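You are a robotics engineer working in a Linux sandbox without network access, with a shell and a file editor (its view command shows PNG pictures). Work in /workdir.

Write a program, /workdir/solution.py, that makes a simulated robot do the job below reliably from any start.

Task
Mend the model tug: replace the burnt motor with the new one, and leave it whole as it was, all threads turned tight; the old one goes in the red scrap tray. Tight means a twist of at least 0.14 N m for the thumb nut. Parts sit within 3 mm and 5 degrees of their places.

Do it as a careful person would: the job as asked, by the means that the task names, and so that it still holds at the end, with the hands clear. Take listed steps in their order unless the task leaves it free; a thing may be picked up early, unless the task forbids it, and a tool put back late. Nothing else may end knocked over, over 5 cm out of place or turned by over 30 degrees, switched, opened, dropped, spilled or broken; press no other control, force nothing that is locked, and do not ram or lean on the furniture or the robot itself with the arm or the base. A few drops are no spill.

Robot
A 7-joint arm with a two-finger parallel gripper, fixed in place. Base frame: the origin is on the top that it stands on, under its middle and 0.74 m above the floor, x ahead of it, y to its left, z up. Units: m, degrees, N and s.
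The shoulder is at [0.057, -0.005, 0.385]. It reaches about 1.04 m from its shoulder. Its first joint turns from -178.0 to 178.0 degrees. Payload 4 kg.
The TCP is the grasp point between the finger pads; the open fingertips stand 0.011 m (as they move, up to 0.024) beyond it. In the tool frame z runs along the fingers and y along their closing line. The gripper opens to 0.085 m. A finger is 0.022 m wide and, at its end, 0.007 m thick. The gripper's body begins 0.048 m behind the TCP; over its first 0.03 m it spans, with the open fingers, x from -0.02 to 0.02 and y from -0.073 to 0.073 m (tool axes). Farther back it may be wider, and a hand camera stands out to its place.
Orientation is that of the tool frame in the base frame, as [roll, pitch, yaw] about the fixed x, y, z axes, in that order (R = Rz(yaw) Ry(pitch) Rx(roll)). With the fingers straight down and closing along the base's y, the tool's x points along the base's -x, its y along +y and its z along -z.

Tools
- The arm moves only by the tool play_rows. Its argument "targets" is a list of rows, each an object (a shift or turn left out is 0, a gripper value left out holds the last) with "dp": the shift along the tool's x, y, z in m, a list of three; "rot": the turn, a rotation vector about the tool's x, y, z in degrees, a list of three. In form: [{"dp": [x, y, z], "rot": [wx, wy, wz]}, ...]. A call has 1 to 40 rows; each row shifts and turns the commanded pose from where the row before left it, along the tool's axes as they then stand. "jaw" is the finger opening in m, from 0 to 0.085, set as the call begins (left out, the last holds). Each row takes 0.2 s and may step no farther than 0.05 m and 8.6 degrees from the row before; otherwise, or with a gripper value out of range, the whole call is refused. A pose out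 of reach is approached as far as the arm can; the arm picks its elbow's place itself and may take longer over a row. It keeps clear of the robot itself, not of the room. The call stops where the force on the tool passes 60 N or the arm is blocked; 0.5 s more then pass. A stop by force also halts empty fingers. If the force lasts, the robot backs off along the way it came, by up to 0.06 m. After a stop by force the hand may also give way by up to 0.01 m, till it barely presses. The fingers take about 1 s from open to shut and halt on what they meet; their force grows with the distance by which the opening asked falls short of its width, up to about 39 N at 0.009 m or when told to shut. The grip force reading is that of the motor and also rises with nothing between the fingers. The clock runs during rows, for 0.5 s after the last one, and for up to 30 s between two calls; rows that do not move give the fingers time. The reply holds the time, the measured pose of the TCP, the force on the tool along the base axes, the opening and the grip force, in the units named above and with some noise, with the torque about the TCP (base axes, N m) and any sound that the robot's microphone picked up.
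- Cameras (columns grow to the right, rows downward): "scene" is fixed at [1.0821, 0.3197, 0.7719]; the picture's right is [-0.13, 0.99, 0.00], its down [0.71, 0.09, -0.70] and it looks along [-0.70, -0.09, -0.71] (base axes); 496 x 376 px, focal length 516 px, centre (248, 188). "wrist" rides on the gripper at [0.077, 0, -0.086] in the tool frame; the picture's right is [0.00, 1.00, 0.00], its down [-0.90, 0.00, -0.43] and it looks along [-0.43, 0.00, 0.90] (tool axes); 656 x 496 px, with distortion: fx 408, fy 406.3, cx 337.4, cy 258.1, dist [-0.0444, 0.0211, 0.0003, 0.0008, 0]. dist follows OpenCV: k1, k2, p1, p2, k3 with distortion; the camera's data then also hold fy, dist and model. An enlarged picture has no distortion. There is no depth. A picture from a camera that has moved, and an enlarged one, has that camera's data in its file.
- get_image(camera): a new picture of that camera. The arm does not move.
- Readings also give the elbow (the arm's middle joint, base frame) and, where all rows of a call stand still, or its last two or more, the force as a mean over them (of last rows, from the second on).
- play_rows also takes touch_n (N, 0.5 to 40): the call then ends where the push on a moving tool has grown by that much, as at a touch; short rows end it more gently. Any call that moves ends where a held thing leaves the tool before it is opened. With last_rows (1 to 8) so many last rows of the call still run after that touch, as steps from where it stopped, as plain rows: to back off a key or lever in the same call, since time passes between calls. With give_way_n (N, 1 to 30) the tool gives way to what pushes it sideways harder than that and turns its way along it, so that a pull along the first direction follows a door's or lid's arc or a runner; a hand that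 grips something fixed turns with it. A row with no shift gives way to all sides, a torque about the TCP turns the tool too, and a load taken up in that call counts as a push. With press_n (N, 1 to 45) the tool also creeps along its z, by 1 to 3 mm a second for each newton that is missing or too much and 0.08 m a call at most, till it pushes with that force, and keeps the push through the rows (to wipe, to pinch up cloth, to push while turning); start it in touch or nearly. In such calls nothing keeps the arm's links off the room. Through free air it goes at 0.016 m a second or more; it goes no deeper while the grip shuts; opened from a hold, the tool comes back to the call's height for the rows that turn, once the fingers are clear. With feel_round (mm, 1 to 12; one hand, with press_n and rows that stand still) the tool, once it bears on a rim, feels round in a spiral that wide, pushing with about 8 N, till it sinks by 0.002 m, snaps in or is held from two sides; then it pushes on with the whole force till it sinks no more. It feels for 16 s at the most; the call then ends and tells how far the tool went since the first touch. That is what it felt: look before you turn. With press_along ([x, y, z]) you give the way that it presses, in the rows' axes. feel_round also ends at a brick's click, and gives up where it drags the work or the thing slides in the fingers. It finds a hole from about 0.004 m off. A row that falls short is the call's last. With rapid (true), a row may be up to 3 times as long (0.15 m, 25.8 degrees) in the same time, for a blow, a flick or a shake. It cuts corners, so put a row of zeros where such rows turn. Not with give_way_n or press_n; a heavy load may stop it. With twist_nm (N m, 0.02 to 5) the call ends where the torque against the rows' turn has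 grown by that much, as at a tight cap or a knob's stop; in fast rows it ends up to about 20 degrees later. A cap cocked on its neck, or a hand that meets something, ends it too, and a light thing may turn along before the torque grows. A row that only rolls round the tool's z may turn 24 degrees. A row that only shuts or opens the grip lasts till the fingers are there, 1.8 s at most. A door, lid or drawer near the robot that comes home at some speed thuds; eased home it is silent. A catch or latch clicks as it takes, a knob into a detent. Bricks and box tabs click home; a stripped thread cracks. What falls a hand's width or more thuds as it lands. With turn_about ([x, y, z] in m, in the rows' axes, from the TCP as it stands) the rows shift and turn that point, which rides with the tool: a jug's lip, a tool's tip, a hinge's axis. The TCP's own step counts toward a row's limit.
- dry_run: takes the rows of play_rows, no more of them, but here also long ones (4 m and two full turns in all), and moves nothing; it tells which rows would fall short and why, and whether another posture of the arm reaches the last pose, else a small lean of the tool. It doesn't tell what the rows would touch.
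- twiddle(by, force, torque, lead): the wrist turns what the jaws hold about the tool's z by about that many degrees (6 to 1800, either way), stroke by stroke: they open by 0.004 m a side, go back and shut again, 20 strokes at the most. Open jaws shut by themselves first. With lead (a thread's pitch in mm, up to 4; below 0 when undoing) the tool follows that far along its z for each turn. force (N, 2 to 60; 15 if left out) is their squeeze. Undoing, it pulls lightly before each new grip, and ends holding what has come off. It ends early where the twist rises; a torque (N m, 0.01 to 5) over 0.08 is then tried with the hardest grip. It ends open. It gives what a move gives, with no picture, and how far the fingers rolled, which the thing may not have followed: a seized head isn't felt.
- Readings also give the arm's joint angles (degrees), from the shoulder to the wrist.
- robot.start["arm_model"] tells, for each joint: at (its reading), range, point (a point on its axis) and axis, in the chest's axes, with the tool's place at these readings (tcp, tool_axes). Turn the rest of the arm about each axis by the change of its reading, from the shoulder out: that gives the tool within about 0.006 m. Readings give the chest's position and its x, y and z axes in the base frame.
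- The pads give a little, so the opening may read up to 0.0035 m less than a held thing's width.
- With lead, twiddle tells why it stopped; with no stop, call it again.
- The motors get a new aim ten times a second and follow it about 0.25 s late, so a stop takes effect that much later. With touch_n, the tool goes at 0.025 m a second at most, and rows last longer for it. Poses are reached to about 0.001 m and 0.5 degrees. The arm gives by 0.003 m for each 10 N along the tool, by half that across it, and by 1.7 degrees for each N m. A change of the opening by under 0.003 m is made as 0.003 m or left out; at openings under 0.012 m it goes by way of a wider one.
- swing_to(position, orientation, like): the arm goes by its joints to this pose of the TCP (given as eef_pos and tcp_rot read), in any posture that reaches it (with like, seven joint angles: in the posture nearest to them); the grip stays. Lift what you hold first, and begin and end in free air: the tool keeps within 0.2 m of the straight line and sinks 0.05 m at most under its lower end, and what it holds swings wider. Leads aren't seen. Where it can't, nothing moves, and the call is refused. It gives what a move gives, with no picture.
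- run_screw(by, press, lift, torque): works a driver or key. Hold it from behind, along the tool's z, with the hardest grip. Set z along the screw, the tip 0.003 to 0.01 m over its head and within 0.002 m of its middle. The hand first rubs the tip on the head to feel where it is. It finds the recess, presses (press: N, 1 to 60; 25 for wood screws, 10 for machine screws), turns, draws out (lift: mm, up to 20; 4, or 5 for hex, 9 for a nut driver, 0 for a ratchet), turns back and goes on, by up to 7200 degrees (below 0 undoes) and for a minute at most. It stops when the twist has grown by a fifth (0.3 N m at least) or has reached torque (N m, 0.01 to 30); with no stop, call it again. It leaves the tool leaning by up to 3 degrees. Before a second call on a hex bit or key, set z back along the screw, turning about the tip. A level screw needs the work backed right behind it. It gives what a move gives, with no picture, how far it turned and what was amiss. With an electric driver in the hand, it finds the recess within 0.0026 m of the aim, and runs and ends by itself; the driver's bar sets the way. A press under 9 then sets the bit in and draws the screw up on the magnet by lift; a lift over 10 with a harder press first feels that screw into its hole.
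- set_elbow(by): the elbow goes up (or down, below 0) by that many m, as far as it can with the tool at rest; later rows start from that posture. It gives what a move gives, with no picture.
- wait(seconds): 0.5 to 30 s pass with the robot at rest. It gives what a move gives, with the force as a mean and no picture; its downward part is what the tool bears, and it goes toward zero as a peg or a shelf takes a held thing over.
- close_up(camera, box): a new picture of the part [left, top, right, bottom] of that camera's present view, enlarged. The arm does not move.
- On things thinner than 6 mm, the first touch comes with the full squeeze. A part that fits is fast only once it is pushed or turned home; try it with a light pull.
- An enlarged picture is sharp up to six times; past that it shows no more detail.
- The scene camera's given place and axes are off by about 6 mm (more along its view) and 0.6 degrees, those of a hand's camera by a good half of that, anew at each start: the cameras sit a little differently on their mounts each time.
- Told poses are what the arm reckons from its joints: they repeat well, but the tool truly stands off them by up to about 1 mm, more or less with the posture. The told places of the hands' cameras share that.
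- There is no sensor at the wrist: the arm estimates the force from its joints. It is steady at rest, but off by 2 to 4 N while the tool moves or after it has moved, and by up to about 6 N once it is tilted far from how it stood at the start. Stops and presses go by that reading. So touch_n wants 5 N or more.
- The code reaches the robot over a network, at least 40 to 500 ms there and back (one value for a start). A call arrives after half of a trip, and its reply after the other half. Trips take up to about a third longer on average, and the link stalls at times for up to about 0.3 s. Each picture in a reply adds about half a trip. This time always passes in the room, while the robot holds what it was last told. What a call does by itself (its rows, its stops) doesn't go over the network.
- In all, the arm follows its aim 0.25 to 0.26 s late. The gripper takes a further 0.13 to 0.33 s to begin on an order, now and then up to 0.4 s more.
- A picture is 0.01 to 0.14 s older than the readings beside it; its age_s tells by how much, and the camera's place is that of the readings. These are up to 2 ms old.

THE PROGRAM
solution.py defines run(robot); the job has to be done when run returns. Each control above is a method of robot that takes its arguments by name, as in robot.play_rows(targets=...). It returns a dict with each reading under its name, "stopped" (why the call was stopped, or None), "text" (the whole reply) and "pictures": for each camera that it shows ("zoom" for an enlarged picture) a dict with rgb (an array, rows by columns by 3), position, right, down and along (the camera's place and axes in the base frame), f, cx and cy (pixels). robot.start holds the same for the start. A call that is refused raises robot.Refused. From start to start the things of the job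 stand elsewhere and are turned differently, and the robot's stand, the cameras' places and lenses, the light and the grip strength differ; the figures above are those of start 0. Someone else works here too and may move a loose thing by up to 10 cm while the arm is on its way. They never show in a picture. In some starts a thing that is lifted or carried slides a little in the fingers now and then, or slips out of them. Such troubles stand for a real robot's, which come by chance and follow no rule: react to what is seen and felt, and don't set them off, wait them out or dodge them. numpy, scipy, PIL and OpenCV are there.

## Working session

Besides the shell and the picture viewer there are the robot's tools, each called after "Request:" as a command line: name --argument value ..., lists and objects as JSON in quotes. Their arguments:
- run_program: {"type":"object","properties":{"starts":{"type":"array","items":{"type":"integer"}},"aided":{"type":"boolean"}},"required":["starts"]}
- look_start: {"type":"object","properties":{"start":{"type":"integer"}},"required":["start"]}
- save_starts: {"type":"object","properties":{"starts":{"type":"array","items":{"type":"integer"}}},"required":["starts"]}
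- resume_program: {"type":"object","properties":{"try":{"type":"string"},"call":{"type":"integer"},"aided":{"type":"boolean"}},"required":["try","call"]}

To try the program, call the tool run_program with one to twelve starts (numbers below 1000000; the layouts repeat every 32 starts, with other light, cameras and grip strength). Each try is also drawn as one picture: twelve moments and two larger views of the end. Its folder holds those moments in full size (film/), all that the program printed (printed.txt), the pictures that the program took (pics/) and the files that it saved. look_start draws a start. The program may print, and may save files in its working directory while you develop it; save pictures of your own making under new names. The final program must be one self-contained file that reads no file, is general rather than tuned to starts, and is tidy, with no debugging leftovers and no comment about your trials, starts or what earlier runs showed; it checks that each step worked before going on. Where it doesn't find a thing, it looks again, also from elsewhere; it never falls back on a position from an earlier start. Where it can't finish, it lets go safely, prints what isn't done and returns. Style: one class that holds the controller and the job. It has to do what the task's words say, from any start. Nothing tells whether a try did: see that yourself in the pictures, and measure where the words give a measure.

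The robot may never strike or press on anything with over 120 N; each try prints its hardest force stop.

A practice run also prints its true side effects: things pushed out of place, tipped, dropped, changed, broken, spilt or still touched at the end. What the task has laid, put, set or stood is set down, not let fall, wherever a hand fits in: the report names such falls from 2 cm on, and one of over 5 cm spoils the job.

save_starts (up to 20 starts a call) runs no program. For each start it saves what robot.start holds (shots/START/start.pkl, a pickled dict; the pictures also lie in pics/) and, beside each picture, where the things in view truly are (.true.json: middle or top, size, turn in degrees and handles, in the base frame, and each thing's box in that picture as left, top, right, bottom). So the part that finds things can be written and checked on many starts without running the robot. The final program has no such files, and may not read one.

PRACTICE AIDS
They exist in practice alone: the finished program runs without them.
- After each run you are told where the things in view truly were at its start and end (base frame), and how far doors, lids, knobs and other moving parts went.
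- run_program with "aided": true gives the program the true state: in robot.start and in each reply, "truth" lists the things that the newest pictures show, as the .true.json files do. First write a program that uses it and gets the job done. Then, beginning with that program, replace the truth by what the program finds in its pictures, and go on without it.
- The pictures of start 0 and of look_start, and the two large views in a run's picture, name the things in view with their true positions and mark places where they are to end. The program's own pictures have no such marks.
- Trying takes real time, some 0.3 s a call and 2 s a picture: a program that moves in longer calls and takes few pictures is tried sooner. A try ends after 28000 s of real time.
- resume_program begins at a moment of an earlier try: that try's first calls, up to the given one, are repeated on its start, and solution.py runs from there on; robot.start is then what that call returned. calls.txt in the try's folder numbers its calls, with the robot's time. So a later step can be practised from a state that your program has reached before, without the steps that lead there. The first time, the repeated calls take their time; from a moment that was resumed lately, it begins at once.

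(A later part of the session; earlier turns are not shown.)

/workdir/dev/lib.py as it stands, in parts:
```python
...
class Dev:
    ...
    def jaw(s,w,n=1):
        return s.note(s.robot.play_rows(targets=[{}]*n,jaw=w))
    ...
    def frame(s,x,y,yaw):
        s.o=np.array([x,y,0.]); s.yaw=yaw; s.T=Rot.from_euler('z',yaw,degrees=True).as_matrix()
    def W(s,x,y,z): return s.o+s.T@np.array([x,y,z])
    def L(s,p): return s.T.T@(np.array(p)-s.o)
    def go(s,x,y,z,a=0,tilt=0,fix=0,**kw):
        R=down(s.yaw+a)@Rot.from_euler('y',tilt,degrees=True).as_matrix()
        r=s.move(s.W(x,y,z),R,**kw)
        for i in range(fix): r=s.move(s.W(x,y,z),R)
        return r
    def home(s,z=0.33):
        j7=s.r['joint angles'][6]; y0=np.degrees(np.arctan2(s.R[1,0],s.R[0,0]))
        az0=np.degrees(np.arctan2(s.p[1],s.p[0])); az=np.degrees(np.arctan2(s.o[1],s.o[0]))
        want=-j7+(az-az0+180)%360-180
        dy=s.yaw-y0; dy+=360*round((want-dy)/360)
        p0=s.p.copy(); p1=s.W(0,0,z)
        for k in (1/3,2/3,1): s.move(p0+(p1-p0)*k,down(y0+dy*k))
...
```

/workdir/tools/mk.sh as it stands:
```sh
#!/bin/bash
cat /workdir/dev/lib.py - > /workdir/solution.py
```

Request:
resume_program --try "runs/017_start1" --call 291 --aided true

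```text
start 1: the program ran to its end; ended at 811 s after 103 calls; force stops 0; side effects: none; picture: runs/018_start1/film.png
truly, at the start (base frame, m): new motor middle [0.319, -0.109, 0.02], turned -37.0 degrees; tug deckhouse middle [0.51, -0.143, 0.102], turned 0.0 degrees; tug wheelhouse middle [0.544, -0.143, 0.143], turned 0.0 degrees; yellow funnel middle [0.48, -0.143, 0.143], turned 0.0 degrees; tug tray top [0.745, -0.093, 0.014], turned 0.0 degrees; leaflet middle [0.545, 0.121, 0.133], turned 0.0 degrees
truly, at the end (base frame, m): blue motor clamp middle [0.511, -0.144, 0.099], turned -1.0 degrees; tug deckhouse middle [0.64, -0.294, 0.04], turned 0.0 degrees; tug wheelhouse middle [0.674, -0.294, 0.081], turned 0.0 degrees; yellow funnel middle [0.61, -0.294, 0.081], turned 0.0 degrees; thumb nut middle [0.47, -0.156, 0.11], turned 158.0 degrees; thumb nut middle [0.55, -0.13, 0.11], turned 134.0 degrees; burnt motor middle [0.739, -0.094, 0.024], turned 0.0 degrees; tug tray top [0.745, -0.093, 0.014], turned 0.0 degrees; tug hull middle [0.51, -0.143, 0.062], turned 0.0 degrees; tug repair board middle [0.51, -0.173, 0.005], turned 0.0 degrees; red scrap tray middle [0.745, -0.093, 0.021], turned 0.0 degrees; leaflet middle [0.545, 0.121, 0.133], turned 0.0 degrees
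[(0.0, 0.099, 1), (164.0, 0.11, 0)]
nut 0.04 [-0.01, 0.14, 0.01, -0.09] -0.03 0.0208 [(0.0, 0.099, 1), (164.0, 0.11, 0), (-35.0, 0.111, 0)]
[(0.07, 20.5), (0.06, 20.5), (0.15, 20.5), (0.14, 20.0), (0.16, 20.0), (0.09, 20.0)] [(0.0, 0.099, 1), (164.0, 0.11, 0), (-65.0, 0.111, 0)]
[(0.09, 20.5), (-0.05, 20.5), (-0.04, 20.5), (0.18, 20.5), (0.1, 20.5), (0.21, 20.5)] [(0.0, 0.099, 1), (164.0, 0.11, 0), (-100.0, 0.111, 0)]
[(0.16, 20.5), (0.11, 20.5), (0.22, 20.5), (0.02, 20.5), (0.06, 20.5), (0.19, 20.5)] [(0.0, 0.099, 1), (164.0, 0.11, 0), (-136.0, 0.111, 0)]
open [(0.0, 0.099, 1), (164.0, 0.11, 0), (-136.0, 0.111, 0)]
nut -0.04 [-0.09, -0.04, 0.08, 0.05] -0.03 0.0215 [(0.0, 0.099, 1), (164.0, 0.11, 0), (-136.0, 0.111, 0)]
[(0.27, 22.0), (0.15, 22.0), (0.11, 21.5), (-0.08, 21.3), (0.05, 20.5), (0.34, 20.8)] [(0.0, 0.099, 1), (163.0, 0.11, 0), (-136.0, 0.111, 0)]
[(0.26, 21.3), (0.36, 21.5), (0.18, 22.0), (0.21, 22.0), (0.11, 21.5), (0.02, 21.3)] [(0.0, 0.099, 1), (161.0, 0.11, 0), (-136.0, 0.111, 0)]
[(0.01, 20.5), (0.54, 20.5), (0.41, 21.3), (0.36, 21.5), (0.39, 22.0), (0.14, 22.0)] [(0.0, 0.099, 1), (158.0, 0.11, 0), (-136.0, 0.111, 0)]
open [(0.0, 0.099, 1), (158.0, 0.11, 0), (-136.0, 0.111, 0)]
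nut 0.04 [-0.06, 0.09, 0.12, -0.07] -0.04 0.022 [(0.0, 0.099, 1), (158.0, 0.11, 0), (-136.0, 0.111, 0)]
[(0.01, 21.5), (-0.16, 20.8), (0.13, 20.5), (0.05, 20.5), (0.14, 20.5), (0.17, 20.5)] [(-1.0, 0.099, 1), (158.0, 0.11, 0), (-155.0, 0.111, 0)]
[(0.17, 20.5), (0.19, 20.5), (0.22, 20.5), (0.03, 20.5), (0.1, 20.5), (0.42, 20.5)] [(-1.0, 0.099, 1), (158.0, 0.11, 0), (170.0, 0.11, 0)]
[(0.2, 20.5), (0.26, 20.5), (0.26, 20.5), (0.12, 20.5), (0.27, 20.5), (0.33, 20.5)] [(-1.0, 0.099, 0), (158.0, 0.11, 0), (134.0, 0.11, 0)]
open [(-1.0, 0.099, 0), (158.0, 0.11, 0), (134.0, 0.11, 0)]
```

```bash
cd /workdir; head -3 runs/018_start1/printed.txt
```

```text
[(0.0, 0.099, 1), (164.0, 0.11, 0)]
nut 0.04 [-0.01, 0.14, 0.01, -0.09] -0.03 0.0208 [(0.0, 0.099, 1), (164.0, 0.11, 0), (-35.0, 0.111, 0)]
[(0.07, 20.5), (0.06, 20.5), (0.15, 20.5), (0.14, 20.0), (0.16, 20.0), (0.09, 20.0)] [(0.0, 0.099, 1), (164.0, 0.11, 0), (-65.0, 0.111, 0)]
```

```bash
cd /workdir
tools/mk.sh <<'E'
import pickle
LOG=[]
def run(robot):
    d=Dev(robot); h=d.truth['tug deckhouse']; d.frame(*h['centre'][:2],h['yaw'])
    def pic(tag,cam='wrist'):
        p=d.pic(cam); LOG.append(dict(tag=tag,pic=p,p=d.p,R=d.R,o=d.r['opening'],truth=d.truth,j=d.r['joint angles'])); return p
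    def where(n):
        t=d.truth.get(n)
        return None if t is None else (d.L(t['centre']),(t['yaw']-d.yaw+180)%360-180,t['tilt'])
    def rel(tag,n):
        pic(tag); w=where(n)
        if w is None: pic(tag,'scene'); w=where(n)
        if w is None: print(tag,'unseen',d.r['opening']); return
        print(tag,(d.R.T@(d.W(*w[0])-d.p)*1000).round(0),round(w[1]-d.a()),w[2],d.r['opening'],d.r['stopped'] or '',d.r.get('sound',''))
    m0=where('new motor')
    try:
        d.home(0.32); pic('high'); pic('scene','scene')
        for a in (0,-80,80): d.go(0,0,0.215,a=a); pic('closed')
        d.go(0,0,0.2); d.go(0,0,0.121,fix=1,step=0.025); d.jaw(0); rel('house grip','tug deckhouse')
        d.go(0,0,0.175,step=0.015); rel('house up','tug deckhouse')
        d.go(0.07,-0.15,0.175); rel('house over','tug deckhouse')
        d.go(0.07,-0.15,0.07,step=0.025); rel('house low','tug deckhouse'); d.go(0.07,-0.15,0.05,step=0.004,touch_n=6)
        d.jaw(0.085); d.go(0.07,-0.15,0.18); pic('parked')
        for a in (0,-80,80): d.go(0,0,0.165,a=a); pic('open')
        d.go(-0.1,0.0,0.25); pic('aft'); pic('scene2','scene'); m=where('new motor') or m0; print('motor',m0,m)
        x,y=m[0][:2]; a=m[1]
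        d.go(x-0.04,y,0.16); pic('motor'); m=where('new motor') or m; print('motor',m)
        x,y=m[0][:2]; a=m[1]
        if x<-0.18 and x>-0.26:
            x+=0.006*np.cos(np.radians(a)); y+=0.006*np.sin(np.radians(a)); a=(a+90)%180-90
            d.go(x,y,0.16,a=a,jaw=0.04); d.go(x,y,0.07,a=a); rel('motor pre','new motor')
            d.go(x,y,0.039,a=a,step=0.02); d.jaw(0); rel('motor grip','new motor')
            d.go(x,y,0.16,a=a); rel('motor up','new motor'); d.go(0,0,0.16); rel('motor over','new motor')
            d.go(-0.15,-0.14,0.16); d.go(-0.15,-0.14,0.05); rel('motor low','new motor'); d.go(-0.15,-0.14,0.03,step=0.004,touch_n=6)
            d.jaw(0.04); d.go(-0.15,-0.14,0.16); pic('motor')
        d.go(0.07,-0.15,0.18,jaw=0.085); pic('parked'); w=where('tug deckhouse'); print('house',w)
        x,y=w[0][:2]
        d.go(x,y,0.18,a=w[1]); d.go(x,y,0.059,a=w[1],fix=1,step=0.025); d.jaw(0); rel('house grip','tug deckhouse')
        d.go(x,y,0.18,a=w[1]); rel('house up','tug deckhouse'); d.go(0,0,0.18); d.go(0,0,0.14,fix=1); rel('house over','tug deckhouse')
        d.go(0,0,0.115,step=0.003,touch_n=6); rel('house set','tug deckhouse'); print(d.L(d.p))
        d.jaw(0.085); d.go(0,0,0.215); pic('closed')
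    finally:
        pickle.dump(LOG,open('log.pkl','wb'))
E
```

```text
(no output)
```

Request:
run_program --starts '[0,2,3,4,5,6,7,8,9,11,12,16]' --aided true

```text
start 0: the program ran to its end; ended at 66 s after 55 calls; force stops 0; side effects: none; picture: runs/019_start0/film.png
truly, at the start (base frame, m): new motor middle [0.313, 0.251, 0.02], turned -167.0 degrees; tug deckhouse middle [0.462, 0.26, 0.102], turned 45.0 degrees; tug wheelhouse middle [0.486, 0.284, 0.143], turned 45.0 degrees; yellow funnel middle [0.44, 0.238, 0.143], turned 45.0 degrees; tug tray top [0.592, 0.461, 0.014], turned 45.0 degrees; tug hull middle [0.462, 0.26, 0.062], turned 45.0 degrees; tug repair board middle [0.483, 0.238, 0.005], turned 45.0 degrees
truly, at the end (base frame, m): new motor middle [0.313, 0.251, 0.02], turned -167.0 degrees; tug deckhouse middle [0.462, 0.26, 0.102], turned 45.0 degrees; tug wheelhouse middle [0.486, 0.284, 0.143], turned 45.0 degrees; yellow funnel middle [0.441, 0.238, 0.143], turned 45.0 degrees; tug tray top [0.592, 0.461, 0.014], turned 45.0 degrees; tug hull middle [0.462, 0.26, 0.062], turned 45.0 degrees; tug repair board middle [0.483, 0.238, 0.005], turned 45.0 degrees; red scrap tray middle [0.592, 0.461, 0.021], turned 45.0 degrees; leaflet middle [0.271, 0.49, 0.133], turned 39.0 degrees
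house grip [ 0.  0. 19.] 0 0 0.0581  
house up [-0.  0. 18.] 0 0 0.0581  
house over [ 0.  0. 18.] 0 1 0.0581  
house low [-0.  0. 18.] 0 1 0.0581  
motor (array([-0.1117,  0.099 ,  0.02  ]), 148.0, 0) (array([-0.1117,  0.099 ,  0.02  ]), 148.0, 0)
motor (array([-0.1117,  0.099 ,  0.02  ]), 148.0, 0)
house (array([ 0.0693, -0.1513,  0.04  ]), 0.0, 0)
house grip [ 0. -0. 20.] 0 0 0.0581  
house up [ 1.  0. 20.] 0 0 0.0581  
house over [ 1.  0. 19.] 0 0 0.0581  
house set [ 1. -1. 20.] 0 0 0.0581 stopped in row 8: the force on the tool changed by as much as was asked; the commanded pose now lies on the row's line, as far along as the tool got 
[-0.0009 -0.0006  0.1219]

start 2: the program ran to its end; ended at 102 s after 72 calls; force stops 0; side effects: none; picture: runs/019_start2/film.png
truly, at the start (base frame, m): new motor middle [0.155, -0.288, 0.02], turned 82.0 degrees; tug deckhouse middle [0.057, -0.51, 0.102], turned -90.0 degrees; tug wheelhouse middle [0.057, -0.544, 0.143], turned -90.0 degrees; yellow funnel middle [0.057, -0.48, 0.143], turned -90.0 degrees; tug tray top [0.107, -0.745, 0.014], turned -90.0 degrees; tug hull middle [0.057, -0.51, 0.062], turned -90.0 degrees; tug repair board middle [0.027, -0.51, 0.005], turned -90.0 degrees
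truly, at the end (base frame, m): new motor middle [-0.083, -0.367, 0.02], turned 90.0 degrees; tug deckhouse middle [0.057, -0.51, 0.102], turned -90.0 degrees; tug wheelhouse middle [0.057, -0.543, 0.143], turned -90.0 degrees; yellow funnel middle [0.057, -0.48, 0.143], turned -90.0 degrees; tug tray top [0.107, -0.745, 0.014], turned -90.0 degrees; tug hull middle [0.057, -0.51, 0.062], turned -90.0 degrees; tug repair board middle [0.027, -0.51, 0.005], turned -90.0 degrees; leaflet middle [0.329, -0.553, 0.133], turned -92.0 degrees; red scrap tray middle [0.107, -0.745, 0.021], turned -90.0 degrees
house grip [ 0.  0. 20.] 0 0 0.0581  
house up [-0. -0. 20.] 0 1 0.0581  
house over [ 0. -1. 20.] 0 0 0.0581  
house low [-1. -1. 20.] 0 0 0.0581  
motor (array([-0.222,  0.098,  0.02 ]), 172.0, 0) (array([-0.222,  0.098,  0.02 ]), 172.0, 0)
motor (array([-0.222,  0.098,  0.02 ]), 172.0, 0)
motor pre [ 6.  1. 50.] 180 0 0.04  
motor grip [ 6. -0. 19.] 180 0 0.024  
motor up [ 6. -0. 20.] 180 1 0.024  
motor over [ 6. -1. 19.] -180 0 0.024  
motor low [ 7.  1. 19.] -180 0 0.024  
house (array([ 0.071, -0.149,  0.04 ]), 0.0, 0)
house grip [-1. -0. 19.] 0 0 0.0581  
house up [-0.  0. 19.] 0 0 0.0581  
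house over [-1.  0. 20.] 0 0 0.0581  
house set [-0.  0. 20.] 0 0 0.0581 stopped in row 8: the force on the tool changed by as much as was asked; the commanded pose now lies on the row's line, as far along as the tool got 
[ 0.0005 -0.      0.1218]

start 3: the program ran to its end; ended at 66 s after 55 calls; force stops 0; side effects: none; picture: runs/019_start3/film.png
truly, at the start (base frame, m): new motor middle [0.164, 0.242, 0.02], turned -78.0 degrees; tug deckhouse middle [0.093, 0.51, 0.102], turned 90.0 degrees; tug wheelhouse middle [0.093, 0.544, 0.143], turned 90.0 degrees; yellow funnel middle [0.093, 0.48, 0.143], turned 90.0 degrees; tug tray top [0.043, 0.745, 0.014], turned 90.0 degrees; tug hull middle [0.093, 0.51, 0.062], turned 90.0 degrees; tug repair board middle [0.123, 0.51, 0.005], turned 90.0 degrees
truly, at the end (base frame, m): new motor middle [0.164, 0.242, 0.02], turned -78.0 degrees; tug deckhouse middle [0.093, 0.51, 0.102], turned 90.0 degrees; tug wheelhouse middle [0.093, 0.544, 0.143], turned 90.0 degrees; yellow funnel middle [0.093, 0.48, 0.143], turned 90.0 degrees; tug tray top [0.043, 0.745, 0.014], turned 90.0 degrees; tug hull middle [0.093, 0.51, 0.062], turned 90.0 degrees; tug repair board middle [0.123, 0.51, 0.005], turned 90.0 degrees; red scrap tray middle [0.043, 0.745, 0.021], turned 90.0 degrees; leaflet middle [-0.211, 0.519, 0.133], turned 87.0 degrees
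house grip [ 0.  0. 19.] 0 0 0.0581  
house up [-0. -0. 19.] 0 0 0.0581  
house over [-0.  1. 19.] 0 0 0.0581  
house low [ 0.  0. 19.] 0 0 0.0581  
motor (array([-0.268, -0.071,  0.02 ]), -168.0, 0) (array([-0.268, -0.071,  0.02 ]), -168.0, 0)
motor (array([-0.268, -0.071,  0.02 ]), -168.0, 0)
house (array([ 0.07, -0.15,  0.04]), 0.0, 0)
house grip [-0.  0. 19.] 0 0 0.0581  
house up [-0. -0. 19.] 0 0 0.0581  
house over [ 0. -0. 19.] 0 0 0.0581  
house set [-0.  0. 19.] 0 0 0.0581 stopped in row 9: the force on the tool changed by as much as was asked; the commanded pose now lies on the row's line, as far along as the tool got 
[0.0003 0.0002 0.121 ]

start 4: the program ran to its end; ended at 101 s after 72 calls; force stops 0; side effects: none; picture: runs/019_start4/film.png
truly, at the start (base frame, m): new motor middle [0.281, -0.174, 0.02], turned 24.0 degrees; tug deckhouse middle [0.51, -0.143, 0.102], turned 0.0 degrees; tug wheelhouse middle [0.544, -0.143, 0.143], turned 0.0 degrees; yellow funnel middle [0.48, -0.143, 0.143], turned 0.0 degrees; tug tray top [0.745, -0.093, 0.014], turned 0.0 degrees; leaflet middle [0.559, 0.166, 0.133], turned -9.0 degrees; tug hull middle [0.51, -0.143, 0.062], turned 0.0 degrees; tug repair board middle [0.51, -0.173, 0.005], turned 0.0 degrees; red scrap tray middle [0.745, -0.093, 0.021], turned 0.0 degrees
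truly, at the end (base frame, m): new motor middle [0.355, -0.284, 0.02], turned 0.0 degrees; tug deckhouse middle [0.51, -0.144, 0.102], turned 0.0 degrees; tug wheelhouse middle [0.544, -0.143, 0.143], turned 0.0 degrees; yellow funnel middle [0.48, -0.143, 0.143], turned 0.0 degrees; tug tray top [0.745, -0.093, 0.014], turned 0.0 degrees; tug hull middle [0.51, -0.143, 0.062], turned 0.0 degrees; tug repair board middle [0.51, -0.173, 0.005], turned 0.0 degrees; red scrap tray middle [0.745, -0.093, 0.021], turned 0.0 degrees; leaflet middle [0.559, 0.166, 0.133], turned -9.0 degrees
house grip [ 1. -0. 19.] 0 0 0.0581  
house up [ 1.  0. 19.] 0 0 0.0581  
house over [ 1.  0. 19.] 0 0 0.0581  
house low [ 0.  1. 19.] 0 0 0.0581  
motor (array([-0.229, -0.031,  0.02 ]), 24.0, 0) (array([-0.229, -0.031,  0.02 ]), 24.0, 0)
motor (array([-0.229, -0.031,  0.02 ]), 24.0, 0)
motor pre [-6.  0. 49.] 0 0 0.0402  
motor grip [-6.  1. 19.] 0 0 0.0242  
motor up [-6.  1. 19.] 0 0 0.0242  
motor over [-6. -0. 19.] 0 0 0.0242  
motor low [-6.  0. 19.] 0 0 0.0242  
house (array([ 0.07, -0.15,  0.04]), 0.0, 0)
house grip [ 1.  1. 19.] 0 0 0.0581  
house up [ 1.  0. 19.] 0 0 0.0581  
house over [ 1.  0. 22.] 0 0 0.0581  
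house set [ 0.  1. 22.] 0 0 0.0581 stopped in row 8: the force on the tool changed by as much as was asked; the commanded pose now lies on the row's line, as far along as the tool got 
[-0.0002 -0.0004  0.1236]

start 5: the program ran to its end; ended at 85 s after 72 calls; force stops 0; side effects: none; picture: runs/019_start5/film.png
truly, at the start (base frame, m): new motor middle [0.277, -0.115, 0.02], turned 117.0 degrees; tug deckhouse middle [0.51, -0.043, 0.102], turned 0.0 degrees; tug wheelhouse middle [0.544, -0.043, 0.143], turned 0.0 degrees; yellow funnel middle [0.48, -0.043, 0.143], turned 0.0 degrees; tug tray top [0.745, 0.007, 0.014], turned 0.0 degrees; leaflet middle [0.508, 0.25, 0.133], turned 1.0 degrees; tug hull middle [0.51, -0.043, 0.062], turned 0.0 degrees; tug repair board middle [0.51, -0.073, 0.005], turned 0.0 degrees
truly, at the end (base frame, m): new motor middle [0.367, -0.183, 0.02], turned 180.0 degrees; tug deckhouse middle [0.51, -0.043, 0.102], turned 0.0 degrees; tug wheelhouse middle [0.544, -0.043, 0.143], turned 0.0 degrees; yellow funnel middle [0.48, -0.043, 0.143], turned 0.0 degrees; tug tray top [0.745, 0.007, 0.014], turned 0.0 degrees; tug hull middle [0.51, -0.043, 0.062], turned 0.0 degrees; tug repair board middle [0.51, -0.073, 0.005], turned 0.0 degrees; red scrap tray middle [0.745, 0.007, 0.021], turned 0.0 degrees; leaflet middle [0.508, 0.25, 0.133], turned 1.0 degrees
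house grip [ 0.  0. 19.] 0 0 0.058  
house up [ 0.  1. 19.] 0 0 0.058  
house over [-0. -0. 20.] 0 0 0.058  
house low [-0. -0. 19.] 0 0 0.058  
motor (array([-0.233, -0.072,  0.02 ]), 117.0, 0) (array([-0.233, -0.072,  0.02 ]), 117.0, 0)
motor (array([-0.233, -0.072,  0.02 ]), 117.0, 0)
motor pre [ 6.  0. 50.] 180 0 0.0404  
motor grip [ 6.  0. 19.] 180 0 0.024  
motor up [ 6. -0. 19.] 180 0 0.024  
motor over [ 6.  0. 18.] -180 0 0.024  
motor low [ 6.  0. 19.] -180 0 0.024  
house (array([ 0.071, -0.15 ,  0.04 ]), 0.0, 0)
house grip [-0. -0. 19.] 0 0 0.058  
house up [ 0. -0. 19.] 0 0 0.058  
house over [-0.  0. 19.] 0 0 0.058  
house set [ 0.  0. 20.] 0 0 0.058 stopped in row 8: the force on the tool changed by as much as was asked; the commanded pose now lies on the row's line, as far along as the tool got 
[-0.0002  0.0001  0.1215]

start 6: the program ran to its end; ended at 85 s after 72 calls; force stops 0; side effects: none; picture: runs/019_start6/film.png
truly, at the start (base frame, m): new motor middle [0.189, 0.21, 0.02], turned -121.0 degrees; tug deckhouse middle [0.426, 0.295, 0.102], turned 45.0 degrees; tug wheelhouse middle [0.45, 0.319, 0.143], turned 45.0 degrees; yellow funnel middle [0.405, 0.274, 0.143], turned 45.0 degrees; tug tray top [0.557, 0.496, 0.014], turned 45.0 degrees; leaflet middle [0.279, 0.614, 0.133], turned 62.0 degrees; tug hull middle [0.426, 0.295, 0.062], turned 45.0 degrees
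truly, at the end (base frame, m): new motor middle [0.136, 0.137, 0.02], turned -121.0 degrees; tug deckhouse middle [0.426, 0.295, 0.102], turned 45.0 degrees; tug wheelhouse middle [0.45, 0.319, 0.143], turned 45.0 degrees; yellow funnel middle [0.405, 0.274, 0.143], turned 45.0 degrees; tug tray top [0.557, 0.497, 0.014], turned 45.0 degrees; tug hull middle [0.426, 0.295, 0.062], turned 45.0 degrees; tug repair board middle [0.448, 0.274, 0.005], turned 45.0 degrees; red scrap tray middle [0.557, 0.497, 0.021], turned 45.0 degrees; leaflet middle [0.279, 0.614, 0.133], turned 62.0 degrees
house grip [-0. -0. 20.] 0 0 0.0581  
house up [ 0.  0. 19.] 0 1 0.0581  
house over [ 1.  0. 19.] 0 0 0.0581  
house low [ 0. -0. 20.] 0 0 0.0581  
motor (array([-0.2277,  0.1075,  0.02  ]), -166.0, 0) (array([-0.2277,  0.1075,  0.02  ]), -166.0, 0)
motor (array([-0.2277,  0.1075,  0.02  ]), -166.0, 0)
motor pre [-76.  -6.  51.] -180 0 0.0401  
motor grip [-84.  -8.  19.] -180 0 0.0  
motor up [-84.  -8. 141.] -180 0 0.0  
motor over [-317.  -92.  139.] -166 0 0.0  
motor low [-166. -232.   31.] -166 0 0.0  
house (array([ 0.0714, -0.1492,  0.04  ]), 0.0, 0)
house grip [-0.  0. 19.] 0 0 0.0581  
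house up [ 0. -0. 20.] 0 0 0.0581  
house over [-0. -1. 20.] 0 0 0.0581  
house set [-0. -0. 19.] 0 0 0.0581 stopped in row 9: the force on the tool changed by as much as was asked; the commanded pose now lies on the row's line, as far along as the tool got 
[ 0.0002 -0.0001  0.1215]

start 7: the program ran to its end; ended at 62 s after 55 calls; force stops 0; side effects: none; picture: runs/019_start7/film.png
truly, at the start (base frame, m): new motor middle [0.285, 0.375, 0.02], turned 41.0 degrees; tug deckhouse middle [0.391, 0.33, 0.102], turned 45.0 degrees; tug wheelhouse middle [0.415, 0.354, 0.143], turned 45.0 degrees; yellow funnel middle [0.37, 0.309, 0.143], turned 45.0 degrees; tug tray top [0.522, 0.532, 0.014], turned 45.0 degrees; tug hull middle [0.391, 0.33, 0.062], turned 45.0 degrees; tug repair board middle [0.412, 0.309, 0.005], turned 45.0 degrees; red scrap tray middle [0.522, 0.532, 0.021], turned 45.0 degrees
truly, at the end (base frame, m): new motor middle [0.285, 0.375, 0.02], turned 41.0 degrees; tug deckhouse middle [0.391, 0.33, 0.102], turned 45.0 degrees; tug wheelhouse middle [0.415, 0.354, 0.143], turned 45.0 degrees; yellow funnel middle [0.37, 0.309, 0.143], turned 45.0 degrees; tug tray top [0.522, 0.532, 0.014], turned 45.0 degrees; tug hull middle [0.391, 0.33, 0.062], turned 45.0 degrees; tug repair board middle [0.412, 0.309, 0.005], turned 45.0 degrees; red scrap tray middle [0.522, 0.532, 0.021], turned 45.0 degrees; leaflet middle [0.187, 0.542, 0.133], turned 41.0 degrees
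house grip [ 0.  0. 19.] 0 0 0.0581  
house up [ 1.  1. 19.] 0 1 0.0581  
house over [ 0.  0. 19.] 0 0 0.0581  
house low [ 0.  0. 19.] 0 0 0.0581  
motor (array([-0.0431,  0.1068,  0.02  ]), -4.0, 0) (array([-0.0431,  0.1068,  0.02  ]), -4.0, 0)
motor (array([-0.0431,  0.1068,  0.02  ]), -4.0, 0)
house (array([ 0.0707, -0.1499,  0.04  ]), 0.0, 0)
house grip [ 1.  0. 19.] 0 0 0.0581  
house up [ 1.  0. 19.] 0 0 0.0581  
house over [ 1.  0. 19.] 0 0 0.0581  
house set [ 0.  0. 19.] 0 0 0.0581 stopped in row 9: the force on the tool changed by as much as was asked; the commanded pose now lies on the row's line, as far along as the tool got 
[-0.0004  0.0004  0.1208]

start 8: the program ran to its end; ended at 77 s after 55 calls; force stops 0; side effects: none; picture: runs/019_start8/film.png
truly, at the start (base frame, m): new motor middle [0.046, -0.235, 0.02], turned -44.0 degrees; tug deckhouse middle [0.295, -0.426, 0.102], turned -45.0 degrees; tug wheelhouse middle [0.319, -0.45, 0.143], turned -45.0 degrees; yellow funnel middle [0.274, -0.405, 0.143], turned -45.0 degrees; tug tray top [0.496, -0.557, 0.014], turned -45.0 degrees; tug hull middle [0.295, -0.426, 0.062], turned -45.0 degrees; leaflet middle [0.527, -0.277, 0.133], turned -41.0 degrees; tug repair board middle [0.274, -0.448, 0.005], turned -45.0 degrees
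truly, at the end (base frame, m): new motor middle [0.046, -0.235, 0.02], turned -44.0 degrees; tug deckhouse middle [0.295, -0.426, 0.102], turned -45.0 degrees; tug wheelhouse middle [0.32, -0.45, 0.143], turned -45.0 degrees; yellow funnel middle [0.274, -0.405, 0.143], turned -45.0 degrees; tug tray top [0.496, -0.557, 0.014], turned -45.0 degrees; tug hull middle [0.295, -0.426, 0.062], turned -45.0 degrees; tug repair board middle [0.274, -0.448, 0.005], turned -45.0 degrees; leaflet middle [0.527, -0.277, 0.133], turned -41.0 degrees; red scrap tray middle [0.496, -0.557, 0.021], turned -45.0 degrees
house grip [-1. -0. 19.] 0 0 0.058  
house up [-0. -0. 19.] 0 0 0.058  
house over [-1. -0. 19.] 0 0 0.058  
house low [-1. -0. 19.] 0 0 0.058  
motor (array([-0.3111, -0.041 ,  0.02  ]), 1.0, 0) (array([-0.3111, -0.041 ,  0.02  ]), 1.0, 0)
motor (array([-0.3111, -0.041 ,  0.02  ]), 1.0, 0)
house (array([ 0.07  , -0.1506,  0.04  ]), 0.0, 0)
house grip [-0. -0. 20.] 0 0 0.058  
house up [ 0.  0. 20.] 0 0 0.058  
house over [ 0. -0. 19.] 0 0 0.058  
house set [-0. -0. 20.] 0 0 0.058 stopped in row 9: the force on the tool changed by as much as was asked; the commanded pose now lies on the row's line, as far along as the tool got 
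[ 0.0004 -0.0002  0.1216]

start 9: the program ran to its end; ended at 81 s after 72 calls; force stops 0; side effects: none; picture: runs/019_start9/film.png
truly, at the start (base frame, m): new motor middle [0.033, 0.302, 0.02], turned 70.0 degrees; tug deckhouse middle [0.143, 0.51, 0.102], turned 90.0 degrees; tug wheelhouse middle [0.143, 0.544, 0.143], turned 90.0 degrees; yellow funnel middle [0.143, 0.48, 0.143], turned 90.0 degrees; tug tray top [0.093, 0.745, 0.014], turned 90.0 degrees; leaflet middle [-0.132, 0.507, 0.133], turned 94.0 degrees
truly, at the end (base frame, m): new motor middle [0.283, 0.353, 0.02], turned 90.0 degrees; tug deckhouse middle [0.143, 0.51, 0.102], turned 90.0 degrees; tug wheelhouse middle [0.143, 0.544, 0.143], turned 90.0 degrees; yellow funnel middle [0.143, 0.48, 0.143], turned 90.0 degrees; tug tray top [0.093, 0.745, 0.014], turned 90.0 degrees; tug hull middle [0.143, 0.51, 0.062], turned 90.0 degrees; tug repair board middle [0.173, 0.51, 0.005], turned 90.0 degrees; leaflet middle [-0.132, 0.507, 0.133], turned 94.0 degrees; red scrap tray middle [0.093, 0.745, 0.021], turned 90.0 degrees
house grip [ 1. -0. 18.] 0 0 0.058  
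house up [ 1.  0. 19.] 0 0 0.058  
house over [ 1.  0. 19.] 0 0 0.058  
house low [ 0. -0. 20.] 0 0 0.058  
motor (array([-0.208,  0.11 ,  0.02 ]), -20.0, 0) (array([-0.208,  0.11 ,  0.02 ]), -20.0, 0)
motor (array([-0.208,  0.11 ,  0.02 ]), -20.0, 0)
motor pre [-6. -0. 50.] 0 0 0.0408  
motor grip [-6.  0. 19.] 0 0 0.024  
motor up [-6. -0. 19.] 0 0 0.024  
motor over [-6. -0. 20.] 0 0 0.024  
motor low [-7. -0. 20.] 0 0 0.024  
house (array([ 0.07, -0.15,  0.04]), 0.0, 0)
house grip [-0.  1. 19.] 0 0 0.058  
house up [ 1.  1. 19.] 0 0 0.058  
house over [ 1.  0. 20.] 0 0 0.058  
house set [ 0.  0. 19.] 0 0 0.058 stopped in row 9: the force on the tool changed by as much as was asked; the commanded pose now lies on the row's line, as far along as the tool got 
[-0.0001  0.0004  0.121 ]

start 11: the program ran to its end; ended at 107 s after 72 calls; force stops 0; side effects: none; picture: runs/019_start11/film.png
truly, at the start (base frame, m): new motor middle [0.264, -0.115, 0.02], turned 44.0 degrees; tug deckhouse middle [0.51, -0.043, 0.102], turned 0.0 degrees; tug wheelhouse middle [0.544, -0.043, 0.143], turned 0.0 degrees; yellow funnel middle [0.48, -0.043, 0.143], turned 0.0 degrees; tug tray top [0.745, 0.007, 0.014], turned 0.0 degrees; leaflet middle [0.544, 0.268, 0.133], turned -15.0 degrees; tug hull middle [0.51, -0.043, 0.062], turned 0.0 degrees
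truly, at the end (base frame, m): new motor middle [0.354, -0.184, 0.02], turned 0.0 degrees; tug deckhouse middle [0.51, -0.043, 0.102], turned 0.0 degrees; tug wheelhouse middle [0.544, -0.043, 0.143], turned 0.0 degrees; yellow funnel middle [0.48, -0.043, 0.143], turned 0.0 degrees; tug tray top [0.745, 0.007, 0.014], turned 0.0 degrees; tug hull middle [0.51, -0.043, 0.062], turned 0.0 degrees; tug repair board middle [0.51, -0.073, 0.005], turned 0.0 degrees; red scrap tray middle [0.745, 0.007, 0.021], turned 0.0 degrees; leaflet middle [0.544, 0.268, 0.133], turned -15.0 degrees
house grip [ 1. -0. 19.] 0 0 0.058  
house up [ 0. -0. 19.] 0 0 0.058  
house over [ 0. -1. 19.] 0 0 0.058  
house low [ 1. -1. 19.] 0 0 0.058  
motor (array([-0.246, -0.072,  0.02 ]), 44.0, 0) (array([-0.246, -0.072,  0.02 ]), 44.0, 0)
motor (array([-0.246, -0.072,  0.02 ]), 44.0, 0)
motor pre [-5.  0. 50.] 0 0 0.0404  
motor grip [-6.  1. 19.] 0 0 0.024  
motor up [-6. -0. 19.] 0 0 0.024  
motor over [-6. -0. 18.] 0 0 0.024  
motor low [-6. -0. 18.] 0 0 0.024  
house (array([ 0.071, -0.15 ,  0.04 ]), 0.0, 0)
house grip [-0. -0. 19.] 0 0 0.0583  
house up [-0. -0. 20.] 0 0 0.058  
house over [-1. -0. 19.] 1 0 0.058  
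house set [-0. -0. 19.] 0 0 0.058 stopped in row 9: the force on the tool changed by as much as was asked; the commanded pose now lies on the row's line, as far along as the tool got 
[ 0.0003 -0.0004  0.1213]

start 12: the program ran to its end; ended at 79 s after 72 calls; force stops 0; side effects: none; picture: runs/019_start12/film.png
truly, at the start (base frame, m): new motor middle [0.273, -0.194, 0.02], turned -11.0 degrees; tug deckhouse middle [0.51, -0.143, 0.102], turned 0.0 degrees; tug wheelhouse middle [0.544, -0.143, 0.143], turned 0.0 degrees; yellow funnel middle [0.48, -0.143, 0.143], turned 0.0 degrees; tug tray top [0.745, -0.093, 0.014], turned 0.0 degrees; tug hull middle [0.51, -0.143, 0.062], turned 0.0 degrees; tug repair board middle [0.51, -0.173, 0.005], turned 0.0 degrees; leaflet middle [0.473, 0.128, 0.133], turned 1.0 degrees; red scrap tray middle [0.745, -0.093, 0.021], turned 0.0 degrees
truly, at the end (base frame, m): new motor middle [0.353, -0.283, 0.02], turned 0.0 degrees; tug deckhouse middle [0.51, -0.143, 0.102], turned 0.0 degrees; tug wheelhouse middle [0.544, -0.143, 0.143], turned 0.0 degrees; yellow funnel middle [0.48, -0.144, 0.143], turned 0.0 degrees; tug tray top [0.745, -0.093, 0.014], turned 0.0 degrees; tug hull middle [0.51, -0.143, 0.062], turned 0.0 degrees; tug repair board middle [0.51, -0.173, 0.005], turned 0.0 degrees; leaflet middle [0.473, 0.128, 0.133], turned 1.0 degrees; red scrap tray middle [0.745, -0.093, 0.021], turned 0.0 degrees
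house grip [ 0. -0. 20.] 0 0 0.058  
house up [-0.  1. 20.] 0 0 0.058  
house over [ 1.  1. 19.] 0 0 0.058  
house low [ 0.  1. 19.] 0 1 0.058  
motor (array([-0.237, -0.051,  0.02 ]), -11.0, 0) (array([-0.237, -0.051,  0.02 ]), -11.0, 0)
motor (array([-0.237, -0.051,  0.02 ]), -11.0, 0)
motor pre [-6. -1. 50.] 0 0 0.0403  
motor grip [-6. -0. 19.] 0 0 0.0241  
motor up [-7. -1. 19.] 0 0 0.0241  
motor over [-7.  0. 19.] -1 0 0.0241  
motor low [-7.  0. 19.] 0 0 0.0241  
house (array([ 0.071, -0.15 ,  0.04 ]), 0.0, 0)
house grip [-1.  0. 20.] 0 0 0.0585  
house up [-1.  1. 20.] 0 1 0.0585  
house over [-1.  1. 19.] 0 1 0.0585  
house set [-1. -0. 20.] 0 0 0.0585 stopped in row 9: the force on the tool changed by as much as was asked; the commanded pose now lies on the row's line, as far along as the tool got 
[ 0.0006 -0.0002  0.1216]

start 16: the program ran to its end; ended at 96 s after 72 calls; force stops 0; side effects: none; picture: runs/019_start16/film.png
truly, at the start (base frame, m): new motor middle [0.305, -0.164, 0.02], turned -92.0 degrees; tug deckhouse middle [0.51, -0.143, 0.102], turned 0.0 degrees; tug wheelhouse middle [0.544, -0.143, 0.143], turned 0.0 degrees; yellow funnel middle [0.48, -0.143, 0.143], turned 0.0 degrees; tug tray top [0.745, -0.093, 0.014], turned 0.0 degrees; tug hull middle [0.51, -0.143, 0.062], turned 0.0 degrees; tug repair board middle [0.51, -0.173, 0.005], turned 0.0 degrees
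truly, at the end (base frame, m): new motor middle [0.367, -0.283, 0.02], turned 180.0 degrees; tug deckhouse middle [0.51, -0.143, 0.102], turned 0.0 degrees; tug wheelhouse middle [0.544, -0.143, 0.143], turned 0.0 degrees; yellow funnel middle [0.48, -0.144, 0.143], turned 0.0 degrees; tug tray top [0.745, -0.093, 0.014], turned 0.0 degrees; tug hull middle [0.51, -0.143, 0.062], turned 0.0 degrees; tug repair board middle [0.51, -0.173, 0.005], turned 0.0 degrees; red scrap tray middle [0.745, -0.093, 0.021], turned 0.0 degrees; leaflet middle [0.525, 0.171, 0.133], turned 18.0 degrees
house grip [-0.  0. 19.] 0 0 0.0581  
house up [-0. -1. 19.] 0 0 0.0581  
house over [ 0. -0. 19.] 0 0 0.0581  
house low [-1.  1. 19.] 0 0 0.0581  
motor (array([-0.205, -0.021,  0.02 ]), -92.0, 0) (array([-0.205, -0.021,  0.02 ]), -92.0, 0)
motor (array([-0.205, -0.021,  0.02 ]), -92.0, 0)
motor pre [ 5.  2. 50.] -180 0 0.0399  
motor grip [ 6.  0. 19.] -180 0 0.0239  
motor up [ 8. -0. 18.] -180 0 0.0239  
motor over [ 7.  0. 19.] -180 0 0.0239  
motor low [ 7.  0. 20.] -180 0 0.0239  
house (array([ 0.069, -0.15 ,  0.04 ]), 0.0, 0)
house grip [ 1.  0. 18.] 1 0 0.0581  
house up [ 1.  0. 18.] 0 0 0.0581  
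house over [ 1. -0. 19.] 0 1 0.0581  
house set [ 1. -0. 19.] 0 0 0.0581 stopped in row 9: the force on the tool changed by as much as was asked; the commanded pose now lies on the row's line, as far along as the tool got 
[-0.0005 -0.0003  0.1206]
```

```bash
cd /workdir
ls runs/019_start6 runs/019_start6/film; python3 - <<'E'
import pickle,cv2,numpy as np
L=pickle.load(open('/workdir/runs/019_start6/log.pkl','rb'))
print([l['tag'] for l in L])
f=lambda i:cv2.resize(L[i]['pic']['rgb'][...,::-1],(600,454))
t=[l['tag'] for l in L]
L8=pickle.load(open('/workdir/runs/019_start8/log.pkl','rb')); t8=[l['tag'] for l in L8]
g=lambda i:cv2.resize(L8[i]['pic']['rgb'][...,::-1],(600,454))
cv2.imwrite('/workdir/view/a.png',np.vstack([np.hstack([f(t.index('scene2')),f(t.index('motor pre')),f(t.index('motor up'))]),np.hstack([g(t8.index('scene2')),g(t8.index('aft')),g(t8.index('motor'))])]))
E
```

```text
runs/019_start6:
calls.txt
film
film.png
log.pkl
pics
printed.txt
solution.py

runs/019_start6/film:
00_0s.png
01_5s.png
02_15s.png
03_20s.png
04_31s.png
05_41s.png
06_52s.png
07_59s.png
08_69s.png
09_75s.png
10_85s.png
11_85s.png
['high', 'scene', 'closed', 'closed', 'closed', 'house grip', 'house up', 'house over', 'house low', 'parked', 'open', 'open', 'open', 'aft', 'scene2', 'motor', 'motor pre', 'motor grip', 'motor up', 'motor over', 'motor low', 'motor', 'parked', 'house grip', 'house up', 'house over', 'house set', 'closed']
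```

View /workdir/view/a.png

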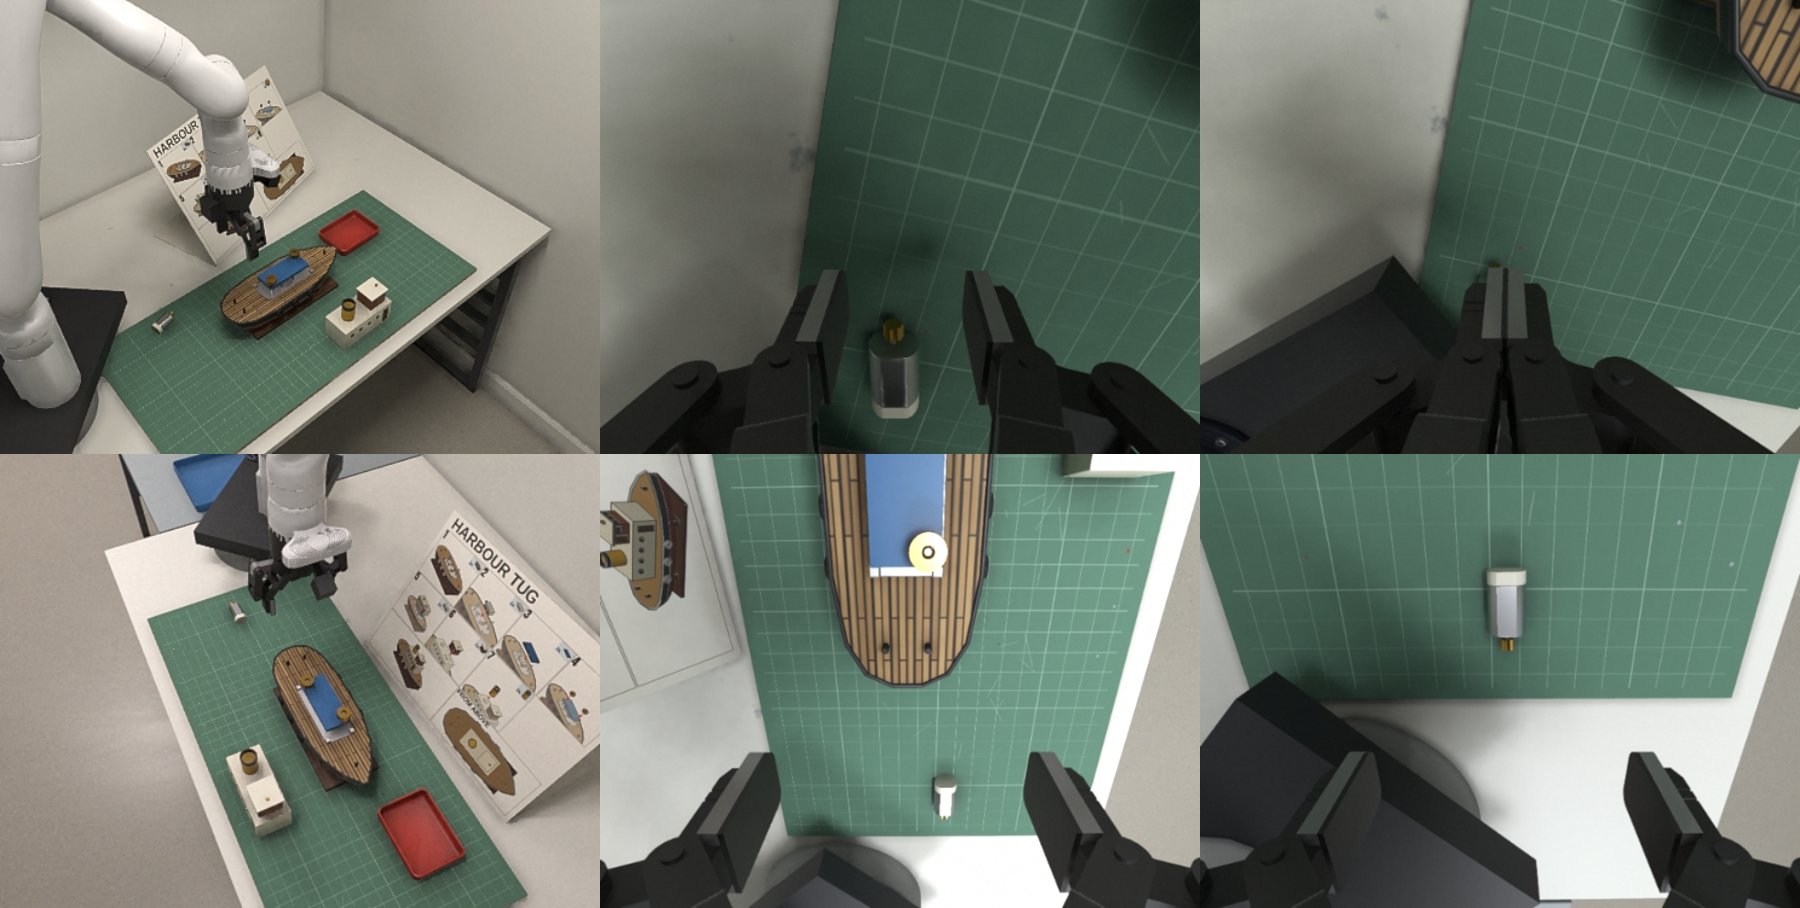

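```bash
cd /workdir; cat > dev/geo.py <<'E'
import numpy as np, cv2, pickle, json
np.set_printoptions(precision=4, suppress=True, linewidth=160)
def proj(c,P):
    P=np.asarray(P,float); q=(P-np.array(c['position']))@np.array([c['right'],c['down'],c['along']]).T
    x,y=q[...,0]/q[...,2],q[...,1]/q[...,2]
    if 'dist' in c:
        k1,k2,p1,p2,k3=c['dist']; r=x*x+y*y; s=1+r*(k1+r*(k2+r*k3))
        x,y=x*s+2*p1*x*y+p2*(r+2*x*x),y*s+p1*(r+2*y*y)+2*p2*x*y
    return np.stack([c['f']*x+c['cx'],c.get('fy',c['f'])*y+c['cy']],-1)
def ray(c,uv):
    K=np.array([[c['f'],0,c['cx']],[0,c.get('fy',c['f']),c['cy']],[0,0,1]])
    x,y=cv2.undistortPoints(np.array([[uv]],float),K,np.array(c.get('dist',[0]*5),float))[0,0]
    d=x*np.array(c['right'])+y*np.array(c['down'])+np.array(c['along']); return np.array(c['position']),d/np.linalg.norm(d)
def onz(c,uv,z):
    o,d=ray(c,uv); return o+d*(z-o[2])/d[2]
def tri(obs):
    A=np.zeros((3,3)); b=np.zeros(3)
    for c,uv in obs:
        o,d=ray(c,uv); M=np.eye(3)-np.outer(d,d); A+=M; b+=M@o
    return np.linalg.solve(A,b)
def load(f):
    c=json.load(open(f[:-4]+'.json')); c['rgb']=cv2.imread(f)[...,::-1].copy(); return c
def start(s): return pickle.load(open(f'/workdir/shots/{s}/start.pkl','rb'))
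def log(run): return pickle.load(open(f'/workdir/runs/{run}/log.pkl','rb'))
E
python3 - <<'E'
import sys; sys.path.insert(0,'/workdir/dev')
from geo import *
# plate top corners read from the montage (tile coords)
S=lambda s:start(s)['pictures']['scene']
print('near right', tri([(S(0),(262,76)),(S(10),(1231-992,822-752)),(S(13),(761-496,1243-1128)),(S(30),(1273-992,1218-1128)),(S(20),(200,480-376))]))
print('near left', tri([(S(10),(1077-992,812-752)),(S(13),(624-496,1242-1128)),(S(30),(1126-992,1219-1128)),(S(20),(120,510-376)),(S(4),(167,452-376))]))
L=log('019_start8'); t=[l['tag'] for l in L]; k=656/600
a,b=L[t.index('aft')]['pic'],L[t.index('motor')]['pic']
print(tri([(a,((825-600)*k,(850-454)*k)),(b,((1275-1200)*k,(672-454)*k))]))
for z in (0.06,0.08,0.1): print(z,onz(b,((1243-1200)*k,(698-454)*k),z),onz(b,((1533-1200)*k,(898-454)*k),z))
L=log('019_start6'); t=[l['tag'] for l in L]; c=L[t.index('motor up')]['pic']
for z in (0.04,0.06,0.08,0.1): print(z,onz(c,((1393-1200)*k,257*k),z),onz(c,((1375-1200)*k,288*k),z))
ims=[]
for s in (16,17,18,19,25,2,6,7):
    d=start(s); c=d['pictures']['scene']; p=np.array(d['eef_pos']); im=cv2.resize(c['rgb'][...,::-1],None,fx=3,fy=3,interpolation=cv2.INTER_CUBIC)
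    if s not in (16,19,2,7): continue
    for x in np.arange(-0.12,0.121,0.02):
        for z in np.arange(-0.02,0.221,0.02):
            u=proj(c,p+[-x,0,z])*3+1; cv2.circle(im,tuple(u.astype(int).tolist()),2,(0,0,255) if abs(x)<1e-6 or abs(z-0.1)<1e-6 else (0,255,0),-1)
    u=(proj(c,p+[0,0,0.09])*3).astype(int); im=cv2.copyMakeBorder(im,400,400,400,400,0); ims.append(im[u[1]+400-300:u[1]+400+300,u[0]+400-240:u[0]+400+240])
cv2.imwrite('/workdir/view/a.png',np.hstack(ims))
E
```

```text
near right [-0.0947  0.2044  0.0161]
near left [-0.0093 -0.1222  0.011 ]
[ 0.1205 -0.126   0.0659]
0.06 [ 0.1264 -0.094   0.06  ] [-0.1213 -0.0918  0.06  ]
0.08 [ 0.122  -0.1126  0.08  ] [-0.0998 -0.1106  0.08  ]
0.1 [ 0.1177 -0.1311  0.1   ] [-0.0782 -0.1293  0.1   ]
0.04 [0.1038 0.2114 0.04  ] [0.0788 0.199  0.04  ]
0.06 [0.1155 0.2171 0.06  ] [0.0928 0.2059 0.06  ]
0.08 [0.1271 0.2229 0.08  ] [0.1069 0.2129 0.08  ]
0.1 [0.1388 0.2287 0.1   ] [0.121  0.2199 0.1   ]
```

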